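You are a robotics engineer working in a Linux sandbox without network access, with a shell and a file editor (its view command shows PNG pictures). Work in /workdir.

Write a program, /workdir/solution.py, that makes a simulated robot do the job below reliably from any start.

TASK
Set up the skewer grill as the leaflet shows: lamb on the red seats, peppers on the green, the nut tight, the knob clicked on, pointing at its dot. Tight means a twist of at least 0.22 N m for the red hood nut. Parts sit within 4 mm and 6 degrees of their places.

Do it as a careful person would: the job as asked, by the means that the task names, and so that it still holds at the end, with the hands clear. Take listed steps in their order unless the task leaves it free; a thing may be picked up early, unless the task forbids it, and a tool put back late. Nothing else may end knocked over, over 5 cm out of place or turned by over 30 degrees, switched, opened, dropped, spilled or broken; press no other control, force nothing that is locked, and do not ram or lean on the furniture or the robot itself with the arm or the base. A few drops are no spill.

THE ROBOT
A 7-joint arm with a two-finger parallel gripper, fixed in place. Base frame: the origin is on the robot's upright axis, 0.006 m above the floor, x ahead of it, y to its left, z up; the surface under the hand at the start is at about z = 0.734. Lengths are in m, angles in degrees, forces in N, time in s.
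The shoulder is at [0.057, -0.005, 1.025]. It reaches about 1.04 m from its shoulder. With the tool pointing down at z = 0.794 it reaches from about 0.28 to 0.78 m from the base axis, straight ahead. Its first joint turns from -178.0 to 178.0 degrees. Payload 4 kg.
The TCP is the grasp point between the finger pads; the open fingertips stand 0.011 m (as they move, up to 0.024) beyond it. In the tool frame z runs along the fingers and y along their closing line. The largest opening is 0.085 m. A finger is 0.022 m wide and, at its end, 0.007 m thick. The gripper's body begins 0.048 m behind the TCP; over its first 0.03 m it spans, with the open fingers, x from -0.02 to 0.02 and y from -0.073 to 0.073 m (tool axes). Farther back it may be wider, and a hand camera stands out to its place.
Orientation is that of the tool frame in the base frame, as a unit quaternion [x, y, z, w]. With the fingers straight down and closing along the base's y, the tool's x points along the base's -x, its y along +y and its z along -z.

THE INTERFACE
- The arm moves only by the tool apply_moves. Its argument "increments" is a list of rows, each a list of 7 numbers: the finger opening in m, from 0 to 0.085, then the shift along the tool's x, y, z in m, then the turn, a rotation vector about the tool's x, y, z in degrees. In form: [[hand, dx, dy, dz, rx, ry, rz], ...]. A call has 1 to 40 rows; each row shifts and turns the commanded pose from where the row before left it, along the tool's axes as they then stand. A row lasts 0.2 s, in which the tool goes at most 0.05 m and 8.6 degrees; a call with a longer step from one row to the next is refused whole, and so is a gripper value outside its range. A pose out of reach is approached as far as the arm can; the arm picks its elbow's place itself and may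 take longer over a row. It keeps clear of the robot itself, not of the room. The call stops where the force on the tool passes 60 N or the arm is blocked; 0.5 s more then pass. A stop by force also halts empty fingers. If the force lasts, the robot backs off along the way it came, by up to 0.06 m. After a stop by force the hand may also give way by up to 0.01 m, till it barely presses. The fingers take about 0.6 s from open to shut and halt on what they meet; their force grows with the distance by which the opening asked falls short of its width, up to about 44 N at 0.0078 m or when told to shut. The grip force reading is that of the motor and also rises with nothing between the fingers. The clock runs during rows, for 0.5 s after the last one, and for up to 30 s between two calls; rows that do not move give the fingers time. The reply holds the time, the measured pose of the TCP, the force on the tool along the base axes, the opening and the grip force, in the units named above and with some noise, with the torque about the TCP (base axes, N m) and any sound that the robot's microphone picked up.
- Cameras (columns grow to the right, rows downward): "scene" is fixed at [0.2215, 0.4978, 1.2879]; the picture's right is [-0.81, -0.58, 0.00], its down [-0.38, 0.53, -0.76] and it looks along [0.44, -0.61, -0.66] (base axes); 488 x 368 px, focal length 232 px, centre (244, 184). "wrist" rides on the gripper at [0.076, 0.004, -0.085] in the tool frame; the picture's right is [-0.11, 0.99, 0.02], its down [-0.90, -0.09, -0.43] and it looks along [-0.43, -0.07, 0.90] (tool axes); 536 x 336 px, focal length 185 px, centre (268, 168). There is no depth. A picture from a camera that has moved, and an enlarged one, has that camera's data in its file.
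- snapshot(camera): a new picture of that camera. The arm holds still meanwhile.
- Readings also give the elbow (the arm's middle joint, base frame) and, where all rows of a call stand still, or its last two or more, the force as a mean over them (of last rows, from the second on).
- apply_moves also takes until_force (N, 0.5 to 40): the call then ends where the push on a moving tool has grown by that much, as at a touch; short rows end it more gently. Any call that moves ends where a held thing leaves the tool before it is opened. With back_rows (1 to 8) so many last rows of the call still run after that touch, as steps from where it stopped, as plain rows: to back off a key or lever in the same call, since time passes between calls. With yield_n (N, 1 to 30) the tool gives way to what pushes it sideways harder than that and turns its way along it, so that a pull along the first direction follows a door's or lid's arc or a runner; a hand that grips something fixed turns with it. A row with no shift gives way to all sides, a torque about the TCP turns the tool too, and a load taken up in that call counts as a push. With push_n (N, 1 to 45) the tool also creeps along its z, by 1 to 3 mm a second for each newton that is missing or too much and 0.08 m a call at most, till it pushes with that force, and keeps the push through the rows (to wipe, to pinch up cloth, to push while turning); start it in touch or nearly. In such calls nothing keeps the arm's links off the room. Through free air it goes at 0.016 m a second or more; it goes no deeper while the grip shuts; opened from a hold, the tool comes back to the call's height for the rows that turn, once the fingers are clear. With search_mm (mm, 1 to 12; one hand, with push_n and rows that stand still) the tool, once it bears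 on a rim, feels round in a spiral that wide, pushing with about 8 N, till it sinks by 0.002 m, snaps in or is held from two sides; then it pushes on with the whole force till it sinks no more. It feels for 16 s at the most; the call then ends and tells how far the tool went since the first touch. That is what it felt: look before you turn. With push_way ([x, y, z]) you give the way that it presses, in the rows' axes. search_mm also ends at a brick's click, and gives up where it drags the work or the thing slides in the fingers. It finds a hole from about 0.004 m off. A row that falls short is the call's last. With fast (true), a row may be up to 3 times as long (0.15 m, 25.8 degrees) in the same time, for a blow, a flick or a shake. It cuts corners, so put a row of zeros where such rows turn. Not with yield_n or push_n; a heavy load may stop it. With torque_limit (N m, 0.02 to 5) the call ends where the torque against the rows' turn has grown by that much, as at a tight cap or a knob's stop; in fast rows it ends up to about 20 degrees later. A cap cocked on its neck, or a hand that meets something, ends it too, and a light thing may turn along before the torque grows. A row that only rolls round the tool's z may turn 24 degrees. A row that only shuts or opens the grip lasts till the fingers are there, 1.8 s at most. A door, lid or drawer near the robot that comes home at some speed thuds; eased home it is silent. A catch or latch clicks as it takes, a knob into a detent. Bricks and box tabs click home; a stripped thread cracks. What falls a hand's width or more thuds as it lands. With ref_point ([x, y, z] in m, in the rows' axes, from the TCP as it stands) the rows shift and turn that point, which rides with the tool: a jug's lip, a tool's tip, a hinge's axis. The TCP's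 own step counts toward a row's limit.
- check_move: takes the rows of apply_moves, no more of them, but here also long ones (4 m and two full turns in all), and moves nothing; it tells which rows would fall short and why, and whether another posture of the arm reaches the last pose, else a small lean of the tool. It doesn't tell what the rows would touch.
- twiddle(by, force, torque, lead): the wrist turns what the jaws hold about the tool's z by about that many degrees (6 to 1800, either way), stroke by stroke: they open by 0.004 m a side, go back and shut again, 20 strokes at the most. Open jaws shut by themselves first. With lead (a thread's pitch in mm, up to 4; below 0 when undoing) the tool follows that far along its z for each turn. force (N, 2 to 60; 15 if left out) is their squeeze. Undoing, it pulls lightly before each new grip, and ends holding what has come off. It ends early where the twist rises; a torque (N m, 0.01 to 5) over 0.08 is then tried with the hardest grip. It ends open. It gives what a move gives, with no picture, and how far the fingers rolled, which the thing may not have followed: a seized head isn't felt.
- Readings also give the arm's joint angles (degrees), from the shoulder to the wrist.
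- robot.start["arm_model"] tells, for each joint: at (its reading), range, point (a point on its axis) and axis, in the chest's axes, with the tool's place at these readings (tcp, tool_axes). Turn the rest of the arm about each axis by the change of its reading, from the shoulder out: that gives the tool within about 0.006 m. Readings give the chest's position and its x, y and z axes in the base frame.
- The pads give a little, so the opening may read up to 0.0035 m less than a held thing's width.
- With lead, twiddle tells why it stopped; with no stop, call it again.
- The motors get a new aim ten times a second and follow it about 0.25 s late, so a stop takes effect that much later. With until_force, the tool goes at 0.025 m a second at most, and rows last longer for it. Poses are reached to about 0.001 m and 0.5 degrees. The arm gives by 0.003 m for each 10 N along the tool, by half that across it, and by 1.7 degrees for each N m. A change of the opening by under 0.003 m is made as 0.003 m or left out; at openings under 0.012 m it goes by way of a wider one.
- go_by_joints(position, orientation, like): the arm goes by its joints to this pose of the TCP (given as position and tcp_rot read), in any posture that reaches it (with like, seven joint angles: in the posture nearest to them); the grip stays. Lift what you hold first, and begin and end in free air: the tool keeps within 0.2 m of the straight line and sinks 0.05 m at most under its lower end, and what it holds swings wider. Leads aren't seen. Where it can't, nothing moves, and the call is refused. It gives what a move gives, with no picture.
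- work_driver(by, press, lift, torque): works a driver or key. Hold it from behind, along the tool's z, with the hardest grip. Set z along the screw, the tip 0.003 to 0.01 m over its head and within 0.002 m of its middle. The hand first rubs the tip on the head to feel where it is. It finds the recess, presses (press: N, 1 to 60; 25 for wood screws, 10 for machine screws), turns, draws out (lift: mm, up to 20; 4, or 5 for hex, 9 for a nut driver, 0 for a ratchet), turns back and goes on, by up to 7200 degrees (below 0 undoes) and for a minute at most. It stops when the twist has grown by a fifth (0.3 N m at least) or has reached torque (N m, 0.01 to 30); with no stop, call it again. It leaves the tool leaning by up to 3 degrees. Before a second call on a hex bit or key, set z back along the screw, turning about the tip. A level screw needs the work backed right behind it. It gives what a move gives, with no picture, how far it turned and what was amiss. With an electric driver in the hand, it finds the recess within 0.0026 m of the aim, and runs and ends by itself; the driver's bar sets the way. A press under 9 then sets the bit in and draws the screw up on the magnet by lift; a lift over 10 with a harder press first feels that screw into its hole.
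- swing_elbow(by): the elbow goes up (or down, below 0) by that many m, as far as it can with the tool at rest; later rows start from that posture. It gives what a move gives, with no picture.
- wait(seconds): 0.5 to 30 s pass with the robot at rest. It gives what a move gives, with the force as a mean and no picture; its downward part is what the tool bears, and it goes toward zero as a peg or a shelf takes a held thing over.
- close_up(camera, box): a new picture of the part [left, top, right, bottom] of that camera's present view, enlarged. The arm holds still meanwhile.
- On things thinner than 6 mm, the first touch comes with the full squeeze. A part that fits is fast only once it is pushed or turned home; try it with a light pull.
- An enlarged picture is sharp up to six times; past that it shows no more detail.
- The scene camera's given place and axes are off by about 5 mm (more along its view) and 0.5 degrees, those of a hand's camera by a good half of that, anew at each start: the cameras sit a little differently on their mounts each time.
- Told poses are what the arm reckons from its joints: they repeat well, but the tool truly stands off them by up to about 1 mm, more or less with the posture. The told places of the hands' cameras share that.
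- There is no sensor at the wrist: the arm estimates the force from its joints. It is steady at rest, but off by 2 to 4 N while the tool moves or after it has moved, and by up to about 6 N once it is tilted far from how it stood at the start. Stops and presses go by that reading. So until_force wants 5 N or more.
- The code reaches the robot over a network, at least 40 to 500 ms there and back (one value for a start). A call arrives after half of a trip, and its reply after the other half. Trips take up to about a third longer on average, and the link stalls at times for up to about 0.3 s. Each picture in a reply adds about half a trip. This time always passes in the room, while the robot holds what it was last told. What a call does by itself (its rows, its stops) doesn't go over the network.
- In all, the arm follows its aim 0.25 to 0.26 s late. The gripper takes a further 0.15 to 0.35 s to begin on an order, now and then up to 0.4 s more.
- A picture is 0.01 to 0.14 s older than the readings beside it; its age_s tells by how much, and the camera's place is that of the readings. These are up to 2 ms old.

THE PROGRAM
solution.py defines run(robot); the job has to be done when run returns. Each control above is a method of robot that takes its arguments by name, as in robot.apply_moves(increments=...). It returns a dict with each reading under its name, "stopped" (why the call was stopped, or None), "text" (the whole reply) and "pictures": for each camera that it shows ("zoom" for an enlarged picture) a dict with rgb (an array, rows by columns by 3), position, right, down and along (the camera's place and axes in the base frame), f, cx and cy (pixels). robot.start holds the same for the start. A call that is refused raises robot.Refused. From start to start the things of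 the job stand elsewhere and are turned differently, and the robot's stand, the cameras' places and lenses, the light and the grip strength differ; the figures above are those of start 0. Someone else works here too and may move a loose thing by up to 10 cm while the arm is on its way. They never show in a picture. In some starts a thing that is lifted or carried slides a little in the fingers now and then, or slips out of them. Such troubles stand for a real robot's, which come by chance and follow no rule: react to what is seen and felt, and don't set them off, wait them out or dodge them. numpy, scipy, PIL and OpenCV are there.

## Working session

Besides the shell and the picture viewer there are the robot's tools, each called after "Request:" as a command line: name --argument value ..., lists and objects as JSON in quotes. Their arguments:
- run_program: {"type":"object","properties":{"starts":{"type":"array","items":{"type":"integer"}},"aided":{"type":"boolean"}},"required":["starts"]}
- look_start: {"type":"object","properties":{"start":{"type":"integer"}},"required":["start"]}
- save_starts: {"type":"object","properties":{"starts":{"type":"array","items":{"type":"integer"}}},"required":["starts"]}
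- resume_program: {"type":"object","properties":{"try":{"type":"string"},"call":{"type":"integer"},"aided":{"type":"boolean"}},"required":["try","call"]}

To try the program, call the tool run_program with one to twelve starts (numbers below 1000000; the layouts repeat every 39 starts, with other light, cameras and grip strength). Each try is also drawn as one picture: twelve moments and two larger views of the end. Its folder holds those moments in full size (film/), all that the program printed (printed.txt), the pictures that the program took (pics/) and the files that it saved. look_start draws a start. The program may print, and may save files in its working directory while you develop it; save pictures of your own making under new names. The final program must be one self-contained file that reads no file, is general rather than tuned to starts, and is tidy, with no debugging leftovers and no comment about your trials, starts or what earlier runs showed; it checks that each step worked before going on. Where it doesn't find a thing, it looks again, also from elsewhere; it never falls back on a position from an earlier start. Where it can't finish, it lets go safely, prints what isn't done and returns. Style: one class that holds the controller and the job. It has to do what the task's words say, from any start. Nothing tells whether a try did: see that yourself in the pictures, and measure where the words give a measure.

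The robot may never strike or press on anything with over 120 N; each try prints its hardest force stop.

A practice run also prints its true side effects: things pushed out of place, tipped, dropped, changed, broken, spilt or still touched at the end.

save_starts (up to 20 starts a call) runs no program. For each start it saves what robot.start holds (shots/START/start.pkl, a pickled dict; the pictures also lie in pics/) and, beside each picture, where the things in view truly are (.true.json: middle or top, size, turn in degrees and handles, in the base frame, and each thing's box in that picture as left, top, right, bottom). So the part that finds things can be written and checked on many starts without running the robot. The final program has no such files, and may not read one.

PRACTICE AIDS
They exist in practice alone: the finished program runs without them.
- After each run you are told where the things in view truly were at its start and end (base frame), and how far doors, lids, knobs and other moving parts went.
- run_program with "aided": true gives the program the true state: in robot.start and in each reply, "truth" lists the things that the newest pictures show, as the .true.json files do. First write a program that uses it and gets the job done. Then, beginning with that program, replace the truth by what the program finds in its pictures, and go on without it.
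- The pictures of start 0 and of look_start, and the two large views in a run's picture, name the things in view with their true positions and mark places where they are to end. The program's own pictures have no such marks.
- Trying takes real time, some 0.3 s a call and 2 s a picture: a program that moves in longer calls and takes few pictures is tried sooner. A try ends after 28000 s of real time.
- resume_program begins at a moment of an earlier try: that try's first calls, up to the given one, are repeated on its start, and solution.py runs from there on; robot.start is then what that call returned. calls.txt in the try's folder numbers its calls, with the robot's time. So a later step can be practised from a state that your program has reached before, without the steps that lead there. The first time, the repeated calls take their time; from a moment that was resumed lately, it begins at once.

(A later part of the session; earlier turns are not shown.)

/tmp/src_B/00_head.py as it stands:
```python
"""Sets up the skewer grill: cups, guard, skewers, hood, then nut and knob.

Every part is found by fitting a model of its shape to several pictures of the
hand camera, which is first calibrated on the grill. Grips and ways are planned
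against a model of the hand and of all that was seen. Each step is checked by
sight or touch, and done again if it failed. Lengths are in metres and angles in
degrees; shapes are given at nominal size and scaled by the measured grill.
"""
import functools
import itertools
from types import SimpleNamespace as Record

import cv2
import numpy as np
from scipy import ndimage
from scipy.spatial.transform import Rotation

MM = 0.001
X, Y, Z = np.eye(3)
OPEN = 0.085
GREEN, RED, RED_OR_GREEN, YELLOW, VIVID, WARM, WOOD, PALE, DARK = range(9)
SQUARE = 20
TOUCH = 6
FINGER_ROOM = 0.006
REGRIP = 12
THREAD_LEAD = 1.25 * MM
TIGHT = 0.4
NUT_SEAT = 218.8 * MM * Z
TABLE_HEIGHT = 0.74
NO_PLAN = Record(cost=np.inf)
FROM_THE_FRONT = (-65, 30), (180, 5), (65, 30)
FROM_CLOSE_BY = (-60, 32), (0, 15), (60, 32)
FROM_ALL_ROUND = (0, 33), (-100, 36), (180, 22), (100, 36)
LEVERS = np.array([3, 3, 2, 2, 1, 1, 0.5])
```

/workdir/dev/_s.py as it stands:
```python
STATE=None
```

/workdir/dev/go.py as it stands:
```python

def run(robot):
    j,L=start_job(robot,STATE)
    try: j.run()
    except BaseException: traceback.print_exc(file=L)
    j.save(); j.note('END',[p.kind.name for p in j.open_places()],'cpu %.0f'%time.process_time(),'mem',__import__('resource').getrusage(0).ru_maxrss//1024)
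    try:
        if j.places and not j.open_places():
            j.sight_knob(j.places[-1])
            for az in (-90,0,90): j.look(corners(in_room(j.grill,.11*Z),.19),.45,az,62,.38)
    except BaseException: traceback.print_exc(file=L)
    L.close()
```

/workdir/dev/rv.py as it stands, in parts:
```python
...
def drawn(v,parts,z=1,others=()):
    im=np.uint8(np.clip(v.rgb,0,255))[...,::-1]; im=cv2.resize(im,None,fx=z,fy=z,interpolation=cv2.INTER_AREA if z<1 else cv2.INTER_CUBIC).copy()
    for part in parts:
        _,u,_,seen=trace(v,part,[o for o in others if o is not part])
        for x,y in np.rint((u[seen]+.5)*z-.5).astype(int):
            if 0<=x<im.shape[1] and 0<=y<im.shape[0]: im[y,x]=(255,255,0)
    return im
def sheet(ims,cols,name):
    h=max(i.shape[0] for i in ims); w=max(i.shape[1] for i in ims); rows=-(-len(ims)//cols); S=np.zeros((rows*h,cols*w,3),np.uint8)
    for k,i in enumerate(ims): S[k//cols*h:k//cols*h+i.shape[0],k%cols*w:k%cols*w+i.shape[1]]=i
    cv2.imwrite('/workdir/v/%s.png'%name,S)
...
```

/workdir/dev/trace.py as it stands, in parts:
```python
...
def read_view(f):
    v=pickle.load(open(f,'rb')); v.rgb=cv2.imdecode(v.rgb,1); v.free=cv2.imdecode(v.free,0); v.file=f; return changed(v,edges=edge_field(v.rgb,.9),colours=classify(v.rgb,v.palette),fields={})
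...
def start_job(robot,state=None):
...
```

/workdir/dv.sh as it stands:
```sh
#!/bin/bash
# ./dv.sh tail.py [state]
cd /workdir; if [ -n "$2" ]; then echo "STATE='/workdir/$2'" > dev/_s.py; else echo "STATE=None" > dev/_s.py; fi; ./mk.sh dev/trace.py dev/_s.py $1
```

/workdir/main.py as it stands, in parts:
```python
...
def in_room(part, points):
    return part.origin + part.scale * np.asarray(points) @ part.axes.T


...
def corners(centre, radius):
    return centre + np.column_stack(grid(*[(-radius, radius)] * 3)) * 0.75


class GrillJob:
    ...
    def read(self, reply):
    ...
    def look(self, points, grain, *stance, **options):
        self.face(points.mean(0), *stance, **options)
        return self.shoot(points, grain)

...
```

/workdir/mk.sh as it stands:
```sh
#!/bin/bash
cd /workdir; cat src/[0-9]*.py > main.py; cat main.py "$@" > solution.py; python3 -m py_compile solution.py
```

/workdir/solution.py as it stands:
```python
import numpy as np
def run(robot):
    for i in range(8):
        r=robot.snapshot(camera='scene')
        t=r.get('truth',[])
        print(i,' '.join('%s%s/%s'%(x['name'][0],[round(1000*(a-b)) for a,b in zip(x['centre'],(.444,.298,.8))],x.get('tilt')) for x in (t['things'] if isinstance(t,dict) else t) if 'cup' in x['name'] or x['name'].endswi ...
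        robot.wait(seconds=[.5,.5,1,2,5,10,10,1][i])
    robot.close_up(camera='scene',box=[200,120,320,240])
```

Request:
resume_program --try "048_start84" --call 721 --aided true

```text
start 84: the program ran to its end; ended at 1058 s after 17 calls; force stops 0; side effects: none; picture: runs/051_start84/film.png
truly, at the start (base frame, m): skewer grill middle [0.416, 0.297, 0.859], turned -87.0 degrees; drip cup middle [0.314, 0.667, 0.767], turned -59.0 degrees; drip cup middle [0.352, 0.581, 0.767], turned -168.0 degrees; drip cup middle [0.299, 0.516, 0.767], turned -150.0 degrees; drip cup middle [0.398, 0.649, 0.767], turned -179.0 degrees; drip cup middle [0.412, 0.545, 0.767], turned 172.0 degrees; drip cup middle [0.379, 0.488, 0.767], turned 85.0 degrees; lamb skewer middle [0.583, 0.153, 0.829], turned -83.0 degrees; pepper skewer middle [0.599, 0.015, 0.829], turned -83.0 degrees; lamb skewer middle [0.588, 0.107, 0.829], turned -83.0 degrees; pepper skewer middle [0.656, 0.001, 0.759], turned -22.0 degrees; lamb skewer middle [0.593, 0.061, 0.829], turned -83.0 degrees; pepper skewer middle [0.68, -0.108, 0.758], turned 163.0 degrees; heater guard middle [0.613, 0.753, 0.768], turned 165.0 degrees; grill hood middle [0.424, -0.034, 0.767], turned 138.0 degrees; red hood nut middle [0.487, 0.497, 0.763], turned -140.0 degrees
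truly, at the end (base frame, m): skewer grill middle [0.416, 0.297, 0.859], turned -87.0 degrees; drip cup middle [0.389, 0.263, 0.798], turned -86.0 degrees; drip cup middle [0.385, 0.328, 0.798], turned -33.0 degrees; drip cup middle [0.446, 0.233, 0.798], turned -102.0 degrees; drip cup middle [0.44, 0.363, 0.798], turned -116.0 degrees; pepper skewer middle [0.44, 0.367, 0.864], turned 147.0 degrees; lamb skewer middle [0.386, 0.331, 0.864], turned -55.0 degrees; pepper skewer middle [0.385, 0.259, 0.864], turned 106.0 degrees; heater guard middle [0.444, 0.298, 0.85], turned -68.0 degrees; grill hood middle [0.443, 0.298, 0.951], turned 149.0 degrees; red hood nut middle [0.443, 0.298, 0.985], turned -170.0 degrees; orange timer knob middle [0.513, 0.443, 0.764], turned -117.0 degrees; skewer grill leaflet middle [0.748, 0.387, 0.874], turned -91.0 degrees; white cutting board middle [0.438, 0.553, 0.746], turned -102.0 degrees; skewer board middle [0.466, 0.02, 0.761], turned -83.0 degrees
0 d[-55,-35,-2]/0 d[-59,30,-2]/0 d[-4,65,-2]/0 p[-4,69,64]/4 l[-58,33,64]/2 p[-59,-39,64]/4
1 d[-55,-35,-2]/0 d[-59,30,-2]/0 d[-4,65,-2]/0 p[-4,69,64]/4 l[-58,33,64]/2 p[-59,-39,64]/4
2 d[-55,-35,-2]/0 d[-59,30,-2]/0 d[-4,65,-2]/0 p[-4,69,64]/4 l[-58,33,64]/2 p[-59,-39,64]/4
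3 d[-55,-35,-2]/0 d[-59,30,-2]/0 d[-4,65,-2]/0 p[-4,69,64]/4 l[-58,33,64]/2 p[-59,-39,64]/4
4 d[-55,-35,-2]/0 d[-59,30,-2]/0 d[-4,65,-2]/0 p[-4,69,64]/4 l[-58,33,64]/2 p[-59,-39,64]/4
5 d[-55,-35,-2]/0 d[-59,30,-2]/0 d[-4,65,-2]/0 p[-4,69,64]/4 l[-58,33,64]/2 p[-59,-39,64]/4
6 d[-55,-35,-2]/0 d[-59,30,-2]/0 d[-4,65,-2]/0 p[-4,69,64]/4 l[-58,33,64]/2 p[-59,-39,64]/4
7 d[-55,-35,-2]/0 d[-59,30,-2]/0 d[-4,65,-2]/0 p[-4,69,64]/4 l[-58,33,64]/2 p[-59,-39,64]/4
```

```bash
cd /workdir; cat dev/trace.py | head -60; cat > dev/side.py <<'E'

def run(robot):
    j,L=start_job(robot,STATE)
    def tell():
        r=robot.snapshot(camera='wrist'); t=r.get('truth',[])
        print(j.reply['time_s'],' '.join('%s%s/%s'%(x['name'][0],[round(1000*(a-b)) for a,b in zip(x['centre'],(.444,.298,.8))],x.get('tilt')) for x in (t['things'] if isinstance(t,dict) else t) if 'cup' in x['name'] or x['name'].endswith('skewer')).replace(', ',','))
    try:
        for az in (100,150,-130):
            j.look(corners(in_room(j.grill,.11*Z),.16),.3,az,55,.3); tell()
    except BaseException: traceback.print_exc()
    L.close()
E
./dv.sh dev/side.py runs/048_start84/state0718.pkl
```

```text
# ---- development tail: logging, pictures and state
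import pickle,time,traceback,os
np.set_printoptions(precision=3,suppress=True,linewidth=220,legacy='1.25')
def crop(v,parts,p,size=.1,px=200,others=()):
    z=px/(size*pixels_per_metre(v,p)); u=project(v,p)[0]; M=np.array([[z,0,px/2-z*u[0]],[0,z,px/2-z*u[1]]])
    im=cv2.warpAffine(np.float32(v.rgb),M,(px,px),flags=cv2.INTER_CUBIC); im=np.uint8(np.clip(im*min(2.5,235/(np.percentile(im,98)+1)),0,255))[...,::-1].copy()
    for part in parts:
        _,u,_,seen=trace(v,part,[o for o in others if o is not part])
        for x,y in np.rint(u[seen]*z+M[:,2]).astype(int):
            if 0<=x<px and 0<=y<px: im[y,x]=(255,255,0)
    return im
KINDS={k.name:k for k in (GRILL,TABLE,LEAFLET,BOARD,CUP,GUARD,HOOD,LAMB,PEPPER,NUT,KNOB)}
class Pk(pickle.Pickler):
    def persistent_id(s,o):
        if type(o) is Record:
            if KINDS.get(getattr(o,'name',0)) is o: return ('kind',o.name)
            if hasattr(o,'file'): return ('view',o.file,o.eye,o.axes,o.middle,o.free.shape)
def read_view(f):
    v=pickle.load(open(f,'rb')); v.rgb=cv2.imdecode(v.rgb,1); v.free=cv2.imdecode(v.free,0); v.file=f; return changed(v,edges=edge_field(v.rgb,.9),colours=classify(v.rgb,v.palette),fields={})
class Up(pickle.Unpickler):
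    def __init__(s,f): super().__init__(open(f,'rb')); s.dir=os.path.dirname(f); s.c={}
    def persistent_load(s,i):
        if i[0]=='kind': return KINDS[i[1]]
        f=os.path.join(s.dir,i[1])
        if f not in s.c: s.c[f]=read_view(f)
        v=changed(s.c[f],eye=i[2],axes=i[3])
        if len(i)>4 and i[5]!=v.free.shape:
            x,y=np.rint(v.middle-i[4]).astype(int); h,w=i[5]
            v=changed(v,middle=i[4],fields={},**{n:getattr(v,n)[y:y+h,x:x+w].copy() for n in('rgb','edges','colours','free')})
        return v
class Spy:
    def __init__(s,robot,L): s.r=robot; s.n=0; s.L=L; s.start=robot.start; s.Refused=robot.Refused; s.T=open('texts.txt','w')
    def __getattr__(s,name):
        def f(**kw):
            s.n+=1
            try: r=getattr(s.r,name)(**kw)
            except s.Refused as e: s.n-=1; print('   REFUSED',s.n,name,e,kw.get('like') and np.round(kw['like']),file=s.L,flush=True); raise
            extra={k:v for k,v in r.items() if k not in('time_s','position','tcp_rot','force','torque','finger_gap','finger_force','joint angles','elbow','chest position','chest axes','text','pictures','truth') and v is not None and 'mean' not in k and 'allow' not in k and not k.startswith('stopped ')}
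            if 'as much as was asked' in str(extra.get('stopped')): extra['stopped']='touch'
            if name!='close_up':
                print('#',s.n,name,{k:(v if k!='increments' else (len(v),np.round(v[0],4).tolist())) for k,v in kw.items() if k not in('like','orientation')},'\n',r['text'],file=s.T,flush=True)
                if extra: print('   call',s.n,name,extra,'F',r.get('force'),file=s.L,flush=True)
            return r
        return f
def start_job(robot,state=None):
    L=open('log.txt','w'); t0=time.time(); spy=Spy(robot,L); J=GrillJob; G=globals(); last={}
    def note(s,*a): print('%.0f/%.0f #%d'%(time.time()-t0,s.reply['time_s'],spy.n),*[round(x,2) if isinstance(x,float) else x.round(1) if isinstance(x,np.ndarray) and np.abs(x).max()>1 else x for x in a],file=L,flush=True)
    def save(s): Pk(open('state%04d.pkl'%spy.n,'wb')).dump({k:v for k,v in vars(s).items() if k not in('robot','twists')}); s.note('state saved')
    J.note=note; J.save=save; shoot=J.shoot; ref=refine
    def shoot2(s,*a):
        v=shoot(s,*a); f='view%04d.pkl'%spy.n
        w=Record(**{k:x for k,x in vars(v).items() if k not in('tones','edges','fields','colours')}); w.palette=s.palette
        w.rgb=cv2.imencode('.png',np.uint8(np.clip(v.rgb+.5,0,255)))[1]; w.free=cv2.imencode('.png',np.uint8(v.free))[1]
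        pickle.dump(w,open(f,'wb')); v.file=f; last['v']=v; last['i']=0; return v
    def refine2(views,part,others=(),*a,**k):
        p=ref(views,part,others,*a,**k)
        if views and views[-1] is last.get('v') and last['i']<6:
            Pk(open('fit%04d_%d.pkl'%(spy.n,last['i']),'wb')).dump((views,changed(part,views=0),[changed(o,views=0) for o in others],a,k,changed(p,views=0))); last['i']+=1
        return p
```

Request:
resume_program --try "048_start84" --call 721 --aided true

```text
start 84: the program ran to its end; ended at 1041 s after 23 calls; force stops 0; side effects: none; picture: runs/052_start84/film.png
truly, at the start (base frame, m): skewer grill middle [0.416, 0.297, 0.859], turned -87.0 degrees; drip cup middle [0.314, 0.667, 0.767], turned -59.0 degrees; drip cup middle [0.352, 0.581, 0.767], turned -168.0 degrees; drip cup middle [0.299, 0.516, 0.767], turned -150.0 degrees; drip cup middle [0.398, 0.649, 0.767], turned -179.0 degrees; drip cup middle [0.412, 0.545, 0.767], turned 172.0 degrees; drip cup middle [0.379, 0.488, 0.767], turned 85.0 degrees; lamb skewer middle [0.583, 0.153, 0.829], turned -83.0 degrees; pepper skewer middle [0.599, 0.015, 0.829], turned -83.0 degrees; lamb skewer middle [0.588, 0.107, 0.829], turned -83.0 degrees; pepper skewer middle [0.656, 0.001, 0.759], turned -22.0 degrees; lamb skewer middle [0.593, 0.061, 0.829], turned -83.0 degrees; pepper skewer middle [0.68, -0.108, 0.758], turned 163.0 degrees; heater guard middle [0.613, 0.753, 0.768], turned 165.0 degrees; grill hood middle [0.424, -0.034, 0.767], turned 138.0 degrees; red hood nut middle [0.487, 0.497, 0.763], turned -140.0 degrees
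truly, at the end (base frame, m): skewer grill middle [0.416, 0.297, 0.859], turned -87.0 degrees; drip cup middle [0.389, 0.263, 0.798], turned -86.0 degrees; drip cup middle [0.385, 0.328, 0.798], turned -33.0 degrees; drip cup middle [0.44, 0.363, 0.798], turned -116.0 degrees; drip cup middle [0.499, 0.333, 0.798], turned 45.0 degrees; lamb skewer middle [0.5, 0.337, 0.864], turned -53.0 degrees; pepper skewer middle [0.44, 0.367, 0.864], turned 147.0 degrees; lamb skewer middle [0.386, 0.331, 0.864], turned -55.0 degrees; pepper skewer middle [0.385, 0.259, 0.864], turned 106.0 degrees; heater guard middle [0.444, 0.298, 0.85], turned -68.0 degrees; grill hood middle [0.443, 0.298, 0.951], turned 149.0 degrees; red hood nut middle [0.443, 0.298, 0.985], turned -170.0 degrees; orange timer knob middle [0.513, 0.443, 0.764], turned -117.0 degrees; white cutting board middle [0.438, 0.553, 0.746], turned -102.0 degrees; skewer grill leaflet middle [0.748, 0.387, 0.874], turned -91.0 degrees
1027.2 d[-55,-35,-2]/0 d[-59,30,-2]/0 d[57,-29,-2]/0 d[2,-65,-2]/0 d[-4,65,-2]/0 d[55,35,-2]/0 l[56,39,64]/4 p[-4,69,64]/4 l[-58,33,64]/2 p[-59,-39,64]/4 l[2,-70,64]/4 p[63,-25,61]/16
1032.6 d[-55,-35,-2]/0 d[-59,30,-2]/0 d[57,-29,-2]/0 d[2,-65,-2]/0 d[-4,65,-2]/0 d[55,35,-2]/0 l[56,39,64]/4 p[-4,69,64]/4 l[-58,33,64]/2 p[-59,-39,64]/4 l[2,-70,64]/4 p[63,-25,61]/16
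1040.0 d[-55,-35,-2]/0 d[-59,30,-2]/0 d[-4,65,-2]/0 d[55,35,-2]/0 l[56,39,64]/4 p[-4,69,64]/4 l[-58,33,64]/2 p[-59,-39,64]/4
```

```bash
cd /workdir; cat > /tmp/v84.py <<'E'
exec(open('/workdir/dev/rv.py').read())
ims=[]
for f in sorted(glob.glob('/workdir/runs/052_start84/view*.pkl')):
    v=read_view(f)
    im=drawn(v,[],min(600/v.rgb.shape[0],800/v.rgb.shape[1])); ims.append(im)
sheet(ims[:2],2,'a')
E
python /tmp/v84.py
```

```text
(no output)
```

View /workdir/v/a.png

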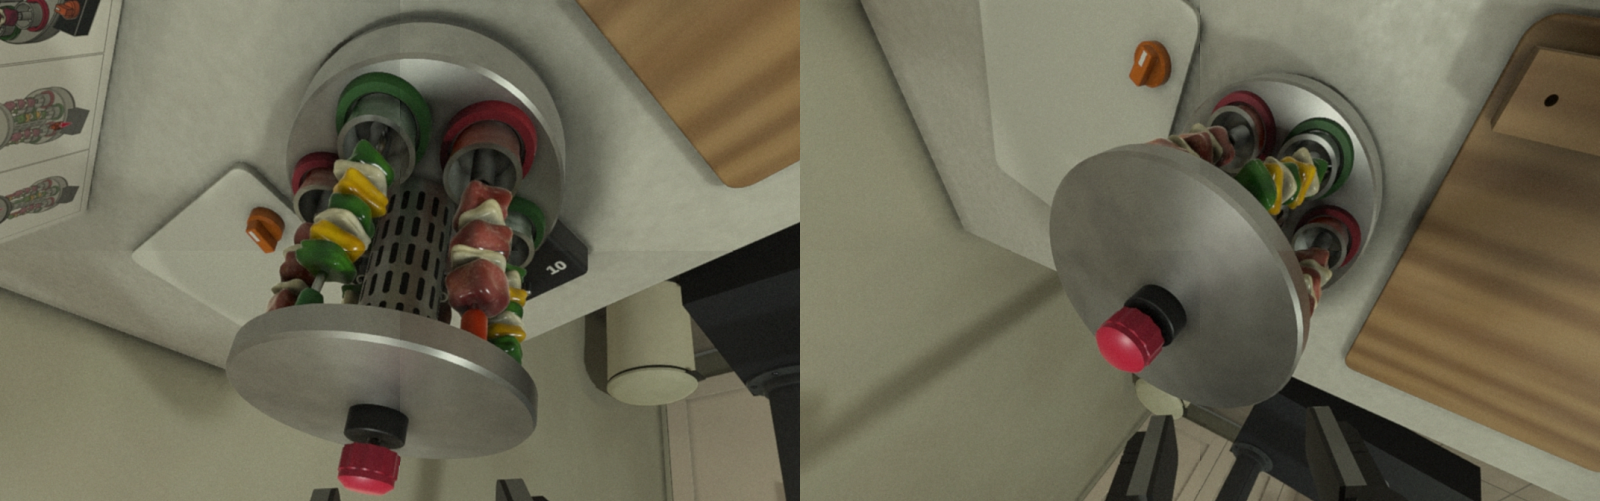

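```bash
cd /workdir; diff -r dev/src_040 src | grep -v "^Only" | cut -c1-160; cat final.py
```

```text
diff -r dev/src_040/00_head.py src/00_head.py
34a35,37
> # Stages of rocking a skewer: its point's shift inwards and upwards (mm), its lean's azimuth (0: outwards) and size.
> ROCKING = (2.8, 1.5, 0, 0), (2.2, -3.5, 0, 0), (2, -3.5, 135, 1.9), (2, -3.5, 225, 1.9), (1.2, -3.5, 0, 2)
> 
diff -r dev/src_040/35_parts.py src/35_parts.py
40,41c40,41
< def grip(width, height, pitch, depth, cost=0.0, spin=0, final=True, slack=6):
<     """A grip across a part's axis at a height, the fingertips 'depth' beyond that point (mm).
---
> def grip(width, height, pitch, depth, cost=0.0, spin=0, roll=0, final=True, slack=6):
>     """A grip across a part's axis (rolled: along it) at a height, the fingertips 'depth' beyond that point (mm).
48c48
<                   tool=about(Z, spin) @ about(Y, 180 - pitch))
---
>                   tool=about(Z, spin) @ about(Y, 180 - pitch) @ about(Z, roll))
62a63,67
> def end_grips(length, depth, cost, spins=(0,)):
>     """Grips by top and foot, for a short part that has rolled up against something."""
>     return [grip(length, length / 2, 90, depth, cost, spin, roll, final=False) for roll in (-90, 90) for spin in spins]
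> 
> 
129c134,135
<            for pitch in (-30, -18, 0, 18, 30) for lowest in (9.5, 12)] + side_grips(46, 20, 8, 1),
---
>            for pitch in (-30, -18, 0, 18, 30) for lowest in (9.5, 12)]
>     + side_grips(46, 20, 8, 1) + end_grips(31, 8, 7),
156c162
<            for pitch in (-30, -15, 0, 15, 30) for lowest in (3, 11)] + side_grips(33, 10, 4, 5),
---
>            for pitch in (-30, -15, 0, 15, 30) for lowest in (3, 11)] + side_grips(33, 10, 4, 5) + end_grips(22, 7, 11),
171c177
<     + side_grips(32, 7, 4, 1, turns(12)),
---
>     + side_grips(32, 7, 4, 1, turns(12)) + end_grips(26, 5, 11, turns(12)),
diff -r dev/src_040/70_job.py src/70_job.py
187a188,202
>     def rock(self, place):
>         """Rocks a seated skewer, so that it will lean but little in its socket and its middle stays over its seat.
> 
>         Its point shoves the cup inwards, is pressed down, and is levered towards the socket's middle
>         by leaning inwards; then the skewer is leant outwards against the socket's lip.
>         """
>         start, out = self.aim, azimuth_of(self.grill.axes @ place.origin)
>         skewer = carried(self.held, *start)
>         self.note('rock', self.target(place).origin, direction(out))
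>         for inwards, rise, azimuth, lean in ROCKING:
>             moved = changed(skewer, origin=skewer.origin + (rise * Z - inwards * direction(out)) * MM,
>                             axes=swing(Z, direction(out + azimuth, lean)) @ skewer.axes)
>             self.move(*moved_along(*start, skewer, moved), speed=0.012, until_force=3 * TOUCH)
>             self.note('rock', self.target(place).origin, direction(out))
> 
295a311,312
>         if plan.part.kind in SKEWERS:
>             self.rock(plan.place)
# release build: main.py without the development logging -> solution.py ; reports leftovers
import ast,re,subprocess,collections
subprocess.run('./mk.sh')
s=''.join(l for l in open('main.py') if 'self.note(' not in l and 'self.save()' not in l)
s=re.sub(r'\n{3,}(    # -{20})',r'\n\n\1',s); s=re.sub(r'\n+(# -{20})',r'\n\n\n\1',s); s=re.sub(r'\n{4,}','\n\n\n',s)
s=re.sub(r'\n{3,}(    def )',r'\n\n\1',s).rstrip()+'\n'
open('solution.py','w').write(s); t=ast.parse(s)
loads=collections.Counter(n.id for n in ast.walk(t) if isinstance(n,ast.Name) and isinstance(n.ctx,ast.Load))
attrs=collections.Counter(n.attr for n in ast.walk(t) if isinstance(n,ast.Attribute) and isinstance(n.ctx,ast.Load))
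for n in ast.walk(t):
    if isinstance(n,ast.FunctionDef):
        if not loads[n.name] and not attrs[n.name] and n.name!='__init__': print('unused def',n.name)
        used={m.id for m in ast.walk(n) if isinstance(m,ast.Name) and isinstance(m.ctx,ast.Load)}
        for v in {m.id for m in ast.walk(n) if isinstance(m,ast.Name)}|{a.arg for a in n.args.args}:
            if v not in used and v not in('_','self'): print('unused',v,'in',n.name)
for n in t.body:
    if isinstance(n,ast.Assign):
        for m in ast.walk(n.targets[0]):
            if isinstance(m,ast.Name) and not loads[m.id]: print('unused const',m.id)
L=s.split('\n'); print(len(L),'lines; over 120:',sum(len(l)>120 for l in L))
```

View /workdir/runs/040_start84/film.png

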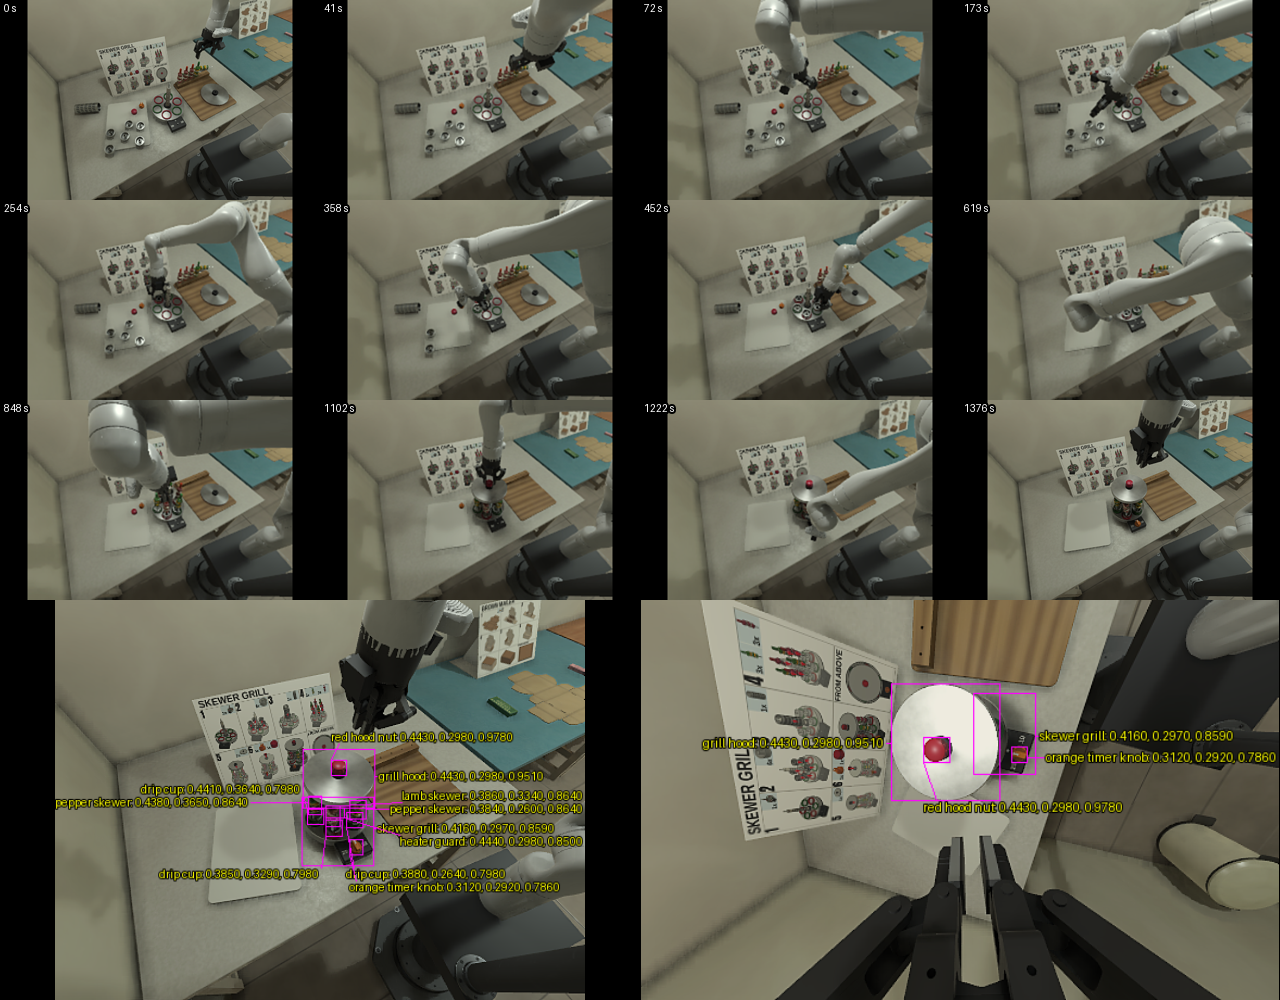

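```bash
cd /workdir; cp dev/src_040/00_head.py dev/src_040/70_job.py src/; diff -rq dev/src_040 src; ./dv.sh dev/go.py; du -sh runs; df -h . | tail -1
```

```text
Files dev/src_040/35_parts.py and src/35_parts.py differ
16G	runs
/dev/vda        252G   17G   65G  21% /
```

Request:
run_program --starts '[88,89,91,92,93,94]'

```text
start 88: the program ran to its end; ended at 1544 s after 914 calls; force stops 0; side effects: none; picture: runs/053_start88/film.png
truly, at the start (base frame, m): skewer grill middle [0.501, 0.336, 0.837], turned -53.0 degrees; drip cup middle [0.32, 0.667, 0.755], turned -74.0 degrees; drip cup middle [0.337, 0.544, 0.755], turned -30.0 degrees; drip cup middle [0.339, 0.461, 0.755], turned -75.0 degrees; drip cup middle [0.38, 0.679, 0.755], turned -142.0 degrees; drip cup middle [0.438, 0.572, 0.755], turned 44.0 degrees; drip cup middle [0.431, 0.496, 0.755], turned 52.0 degrees; lamb skewer middle [0.632, 0.111, 0.81], turned -80.0 degrees; pepper skewer middle [0.601, 0.233, 0.81], turned -49.0 degrees; lamb skewer middle [0.611, 0.192, 0.81], turned -76.0 degrees; pepper skewer middle [0.642, 0.07, 0.81], turned -76.0 degrees; lamb skewer middle [0.621, 0.151, 0.81], turned -76.0 degrees; pepper skewer middle [0.711, -0.008, 0.747], turned 127.0 degrees; heater guard middle [0.508, 0.674, 0.801], turned -175.0 degrees; grill hood middle [0.516, 0.072, 0.754], turned -76.0 degrees; red hood nut middle [0.487, 0.544, 0.751], turned -69.0 degrees
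truly, at the end (base frame, m): skewer grill middle [0.501, 0.336, 0.837], turned -53.0 degrees; drip cup middle [0.498, 0.295, 0.783], turned -135.0 degrees; drip cup middle [0.556, 0.303, 0.783], turned -57.0 degrees; drip cup middle [0.461, 0.342, 0.783], turned 105.0 degrees; drip cup middle [0.544, 0.405, 0.783], turned -27.0 degrees; drip cup middle [0.579, 0.357, 0.783], turned 18.0 degrees; lamb skewer middle [0.465, 0.344, 0.842], turned -50.0 degrees; lamb skewer middle [0.541, 0.406, 0.842], turned 140.0 degrees; pepper skewer middle [0.58, 0.354, 0.842], turned -87.0 degrees; lamb skewer middle [0.552, 0.305, 0.842], turned 55.0 degrees; pepper skewer middle [0.497, 0.29, 0.842], turned 108.0 degrees; heater guard middle [0.52, 0.35, 0.829], turned 110.0 degrees; grill hood middle [0.521, 0.351, 0.92], turned -82.0 degrees; red hood nut middle [0.521, 0.35, 0.944], turned -168.0 degrees; orange timer knob middle [0.426, 0.279, 0.772], turned -57.0 degrees; skewer board middle [0.512, 0.101, 0.749], turned -76.0 degrees
The grill is set up.

start 89: the program ran to its end; ended at 1782 s after 964 calls; force stops 0; side effects: none; picture: runs/053_start89/film.png
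truly, at the start (base frame, m): skewer grill middle [0.577, 0.102, 0.857], turned -67.0 degrees; drip cup middle [0.402, 0.478, 0.769], turned 110.0 degrees; drip cup middle [0.449, 0.4, 0.774], turned -100.0 degrees; drip cup middle [0.468, 0.286, 0.774], turned 93.0 degrees; drip cup middle [0.468, 0.468, 0.774], turned -95.0 degrees; drip cup middle [0.549, 0.392, 0.774], turned -169.0 degrees; drip cup middle [0.547, 0.307, 0.774], turned -21.0 degrees; lamb skewer middle [0.693, -0.198, 0.829], turned -76.0 degrees; pepper skewer middle [0.789, -0.177, 0.765], turned 163.0 degrees; lamb skewer middle [0.767, -0.064, 0.764], turned 60.0 degrees; pepper skewer middle [0.682, -0.035, 0.83], turned -79.0 degrees; lamb skewer middle [0.698, -0.119, 0.83], turned -59.0 degrees; pepper skewer middle [0.723, -0.246, 0.83], turned -81.0 degrees; heater guard middle [0.652, 0.596, 0.774], turned -171.0 degrees; grill hood middle [0.535, -0.278, 0.773], turned 103.0 degrees; red hood nut middle [0.649, 0.355, 0.77], turned 84.0 degrees
truly, at the end (base frame, m): skewer grill middle [0.577, 0.102, 0.857], turned -68.0 degrees; drip cup middle [0.563, 0.062, 0.802], turned 42.0 degrees; drip cup middle [0.54, 0.118, 0.802], turned -179.0 degrees; drip cup middle [0.577, 0.167, 0.802], turned 125.0 degrees; drip cup middle [0.622, 0.055, 0.802], turned 172.0 degrees; drip cup middle [0.638, 0.158, 0.802], turned 119.0 degrees; drip cup middle [0.661, 0.103, 0.802], turned -40.0 degrees; lamb skewer middle [0.624, 0.05, 0.862], turned 87.0 degrees; pepper skewer middle [0.564, 0.066, 0.862], turned -104.0 degrees; lamb skewer middle [0.539, 0.122, 0.862], turned 2.0 degrees; lamb skewer middle [0.637, 0.155, 0.862], turned 169.0 degrees; pepper skewer middle [0.663, 0.1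, 0.862], turned -43.0 degrees; heater guard middle [0.6, 0.111, 0.849], turned -165.0 degrees; grill hood middle [0.599, 0.111, 0.942], turned 115.0 degrees; red hood nut middle [0.6, 0.111, 0.967], turned 19.0 degrees; orange timer knob middle [0.488, 0.065, 0.79], turned -68.0 degrees
The grill is set up.

start 91: the program ran to its end; ended at 1151 s after 625 calls; force stops 0; side effects: none; picture: runs/053_start91/film.png
truly, at the start (base frame, m): skewer grill middle [0.56, 0.064, 0.86], turned -81.0 degrees; drip cup middle [0.435, 0.464, 0.769], turned -39.0 degrees; drip cup middle [0.459, 0.352, 0.769], turned -142.0 degrees; drip cup middle [0.468, 0.253, 0.769], turned -112.0 degrees; drip cup middle [0.535, 0.449, 0.769], turned 122.0 degrees; drip cup middle [0.532, 0.332, 0.769], turned 4.0 degrees; drip cup middle [0.538, 0.261, 0.769], turned 24.0 degrees; lamb skewer middle [0.624, -0.074, 0.83], turned -89.0 degrees; pepper skewer middle [0.694, -0.232, 0.761], turned -43.0 degrees; lamb skewer middle [0.626, -0.122, 0.83], turned -120.0 degrees; pepper skewer middle [0.628, -0.257, 0.83], turned -97.0 degrees; lamb skewer middle [0.68, -0.151, 0.76], turned 163.0 degrees; pepper skewer middle [0.707, -0.335, 0.76], turned 126.0 degrees; heater guard middle [0.745, 0.334, 0.81], turned 77.0 degrees; grill hood middle [0.432, -0.174, 0.769], turned 21.0 degrees; red hood nut middle [0.674, 0.28, 0.765], turned -72.0 degrees
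truly, at the end (base frame, m): skewer grill middle [0.489, 0.101, 0.86], turned -76.0 degrees; drip cup middle [0.435, 0.464, 0.769], turned -39.0 degrees; drip cup middle [0.459, 0.352, 0.769], turned -142.0 degrees; drip cup middle [0.468, 0.253, 0.769], turned -112.0 degrees; drip cup middle [0.535, 0.449, 0.769], turned 122.0 degrees; drip cup middle [0.532, 0.332, 0.769], turned 4.0 degrees; drip cup middle [0.538, 0.261, 0.769], turned 24.0 degrees; lamb skewer middle [0.624, -0.074, 0.83], turned -89.0 degrees; pepper skewer middle [0.694, -0.232, 0.761], turned -43.0 degrees; lamb skewer middle [0.626, -0.122, 0.83], turned -120.0 degrees; pepper skewer middle [0.628, -0.257, 0.83], turned -97.0 degrees; lamb skewer middle [0.68, -0.151, 0.76], turned 163.0 degrees; pepper skewer middle [0.707, -0.335, 0.76], turned 126.0 degrees; heater guard middle [0.745, 0.334, 0.81], turned 77.0 degrees; grill hood middle [0.432, -0.174, 0.769], turned 21.0 degrees; red hood nut middle [0.674, 0.28, 0.765], turned -72.0 degrees
Mishap: the cup is not where it was.
Mishap: the cup is not where it was.
Mishap: the cup is not where it was.
Mishap: the cup is not where it was.
Mishap: the cup is not where it was.
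Mishap: the cup is not where it was.
Mishap: the cup is not where it was.
Mishap: the cup is not where it was.
Mishap: the cup is not where it was.
Not done: cup, cup, cup, cup, cup, cup, guard, pepper skewer, lamb skewer, pepper skewer, lamb skewer, pepper skewer, lamb skewer, hood, nut, knob

start 92: the program ran to its end; ended at 4771 s after 2534 calls; force stops 0; side effects: grill cup0 on the floor; picture: runs/053_start92/film.png
truly, at the start (base frame, m): skewer grill middle [0.473, 0.204, 0.846], turned -74.0 degrees; drip cup middle [0.288, 0.592, 0.76], turned 142.0 degrees; drip cup middle [0.306, 0.467, 0.76], turned 150.0 degrees; drip cup middle [0.29, 0.397, 0.76], turned 105.0 degrees; drip cup middle [0.4, 0.552, 0.76], turned 77.0 degrees; drip cup middle [0.408, 0.468, 0.76], turned 19.0 degrees; drip cup middle [0.365, 0.378, 0.76], turned -148.0 degrees; lamb skewer middle [0.604, 0.085, 0.818], turned -80.0 degrees; pepper skewer middle [0.733, 0.034, 0.751], turned -24.0 degrees; lamb skewer middle [0.612, 0.045, 0.818], turned -80.0 degrees; pepper skewer middle [0.636, -0.084, 0.818], turned -77.0 degrees; lamb skewer middle [0.566, -0.04, 0.76], turned 28.0 degrees; pepper skewer middle [0.695, -0.113, 0.752], turned 159.0 degrees; heater guard middle [0.476, 0.605, 0.798], turned -35.0 degrees; grill hood middle [0.374, -0.04, 0.759], turned -47.0 degrees; red hood nut middle [0.581, 0.493, 0.746], turned -158.0 degrees
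truly, at the end (base frame, m): skewer grill middle [0.473, 0.204, 0.846], turned -74.0 degrees; drip cup middle [0.514, 0.151, 0.789], turned 93.0 degrees; drip cup middle [0.481, 0.271, 0.789], turned 141.0 degrees; drip cup middle [0.437, 0.227, 0.789], turned -173.0 degrees; drip cup middle [0.558, 0.196, 0.789], turned 11.0 degrees; drip cup middle [0.541, 0.255, 0.789], turned -139.0 degrees; lamb skewer middle [0.604, 0.085, 0.818], turned -80.0 degrees; pepper skewer middle [0.733, 0.034, 0.751], turned -24.0 degrees; lamb skewer middle [0.612, 0.045, 0.818], turned -80.0 degrees; pepper skewer middle [0.636, -0.084, 0.818], turned -77.0 degrees; lamb skewer middle [0.566, -0.04, 0.76], turned 28.0 degrees; pepper skewer middle [0.695, -0.113, 0.752], turned 159.0 degrees; heater guard middle [0.476, 0.605, 0.798], turned -35.0 degrees; grill hood middle [0.374, -0.04, 0.759], turned -47.0 degrees; red hood nut middle [0.581, 0.493, 0.746], turned -158.0 degrees; orange timer knob middle [0.505, 0.375, 0.757], turned -55.0 degrees
Mishap: the cup slipped out of the fingers.
Mishap: the cup slipped out of the fingers.
Mishap: no cup can be gripped.
Mishap: no cup can be gripped.
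Mishap: no cup can be gripped.
Mishap: the cup is not where it was.
Mishap: no cup can be gripped.
Mishap: the cup was not gripped.
Mishap: no cup can be gripped.
Mishap: no cup can be gripped.
Mishap: the cup is not where it was.
Not done: cup, guard, pepper skewer, lamb skewer, pepper skewer, lamb skewer, pepper skewer, lamb skewer, hood, nut, knob

start 93: the program ran to its end; ended at 1381 s after 876 calls; force stops 0; side effects: none; picture: runs/053_start93/film.png
truly, at the start (base frame, m): skewer grill middle [0.491, 0.122, 0.864], turned -104.0 degrees; drip cup middle [0.45, 0.492, 0.774], turned 141.0 degrees; drip cup middle [0.432, 0.396, 0.774], turned -165.0 degrees; drip cup middle [0.407, 0.343, 0.774], turned 8.0 degrees; drip cup middle [0.533, 0.48, 0.774], turned 90.0 degrees; drip cup middle [0.559, 0.355, 0.774], turned 151.0 degrees; drip cup middle [0.493, 0.294, 0.774], turned 171.0 degrees; lamb skewer middle [0.578, -0.227, 0.834], turned -98.0 degrees; pepper skewer middle [0.638, -0.161, 0.766], turned -26.0 degrees; lamb skewer middle [0.665, 0.0, 0.764], turned 145.0 degrees; pepper skewer middle [0.578, -0.063, 0.834], turned -109.0 degrees; lamb skewer middle [0.589, -0.137, 0.834], turned -98.0 degrees; pepper skewer middle [0.571, -0.272, 0.834], turned -98.0 degrees; heater guard middle [0.738, 0.468, 0.814], turned 41.0 degrees; grill hood middle [0.386, -0.236, 0.774], turned -48.0 degrees; red hood nut middle [0.622, 0.36, 0.77], turned -114.0 degrees
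truly, at the end (base frame, m): skewer grill middle [0.492, 0.122, 0.864], turned -104.0 degrees; drip cup middle [0.455, 0.098, 0.805], turned 129.0 degrees; drip cup middle [0.502, 0.054, 0.805], turned 75.0 degrees; drip cup middle [0.534, 0.178, 0.805], turned -5.0 degrees; drip cup middle [0.472, 0.161, 0.805], turned -114.0 degrees; drip cup middle [0.564, 0.072, 0.805], turned 152.0 degrees; drip cup middle [0.58, 0.134, 0.805], turned 165.0 degrees; lamb skewer middle [0.5, 0.049, 0.869], turned 108.0 degrees; pepper skewer middle [0.451, 0.095, 0.869], turned 73.0 degrees; lamb skewer middle [0.467, 0.159, 0.869], turned 124.0 degrees; pepper skewer middle [0.535, 0.182, 0.869], turned 117.0 degrees; lamb skewer middle [0.581, 0.138, 0.869], turned -68.0 degrees; pepper skewer middle [0.567, 0.075, 0.869], turned -80.0 degrees; heater guard middle [0.518, 0.116, 0.855], turned -5.0 degrees; grill hood middle [0.518, 0.116, 0.954], turned -44.0 degrees; red hood nut middle [0.517, 0.116, 0.981], turned -57.0 degrees
The grill is set up.

start 94: the program ran to its end; ended at 1497 s after 938 calls; force stops 1, the hardest at 60 N; side effects: none; picture: runs/053_start94/film.png
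truly, at the start (base frame, m): skewer grill middle [0.522, 0.016, 0.858], turned -98.0 degrees; drip cup middle [0.531, 0.366, 0.77], turned 46.0 degrees; drip cup middle [0.507, 0.305, 0.77], turned -155.0 degrees; drip cup middle [0.468, 0.241, 0.77], turned 144.0 degrees; drip cup middle [0.587, 0.373, 0.77], turned -4.0 degrees; drip cup middle [0.61, 0.27, 0.77], turned -62.0 degrees; drip cup middle [0.536, 0.181, 0.77], turned -7.0 degrees; lamb skewer middle [0.674, -0.163, 0.829], turned -91.0 degrees; pepper skewer middle [0.665, -0.209, 0.829], turned -101.0 degrees; lamb skewer middle [0.647, -0.296, 0.829], turned -101.0 degrees; pepper skewer middle [0.638, -0.341, 0.829], turned -101.0 degrees; lamb skewer middle [0.709, -0.28, 0.76], turned -9.0 degrees; pepper skewer middle [0.695, -0.392, 0.761], turned 137.0 degrees; heater guard middle [0.834, 0.283, 0.809], turned 38.0 degrees; grill hood middle [0.388, -0.204, 0.769], turned -2.0 degrees; red hood nut middle [0.674, 0.133, 0.766], turned 137.0 degrees
truly, at the end (base frame, m): skewer grill middle [0.523, 0.016, 0.858], turned -98.0 degrees; drip cup middle [0.498, 0.051, 0.8], turned 161.0 degrees; drip cup middle [0.54, -0.05, 0.8], turned 86.0 degrees; drip cup middle [0.6, -0.027, 0.8], turned 134.0 degrees; drip cup middle [0.49, -0.012, 0.8], turned 123.0 degrees; drip cup middle [0.608, 0.035, 0.8], turned -50.0 degrees; lamb skewer middle [0.61, 0.038, 0.863], turned 129.0 degrees; pepper skewer middle [0.598, -0.03, 0.863], turned -62.0 degrees; lamb skewer middle [0.537, -0.055, 0.863], turned 81.0 degrees; lamb skewer middle [0.499, 0.055, 0.863], turned -12.0 degrees; pepper skewer middle [0.486, -0.01, 0.863], turned -125.0 degrees; heater guard middle [0.549, 0.012, 0.849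], turned 56.0 degrees; grill hood middle [0.548, 0.012, 0.948], turned 65.0 degrees; red hood nut middle [0.548, 0.012, 0.974], turned 137.0 degrees; orange timer knob middle [0.422, 0.03, 0.788], turned -97.0 degrees; skewer board middle [0.525, -0.252, 0.763], turned -101.0 degrees
Mishap: the lamb skewer is not where it was.
The grill is set up.
```

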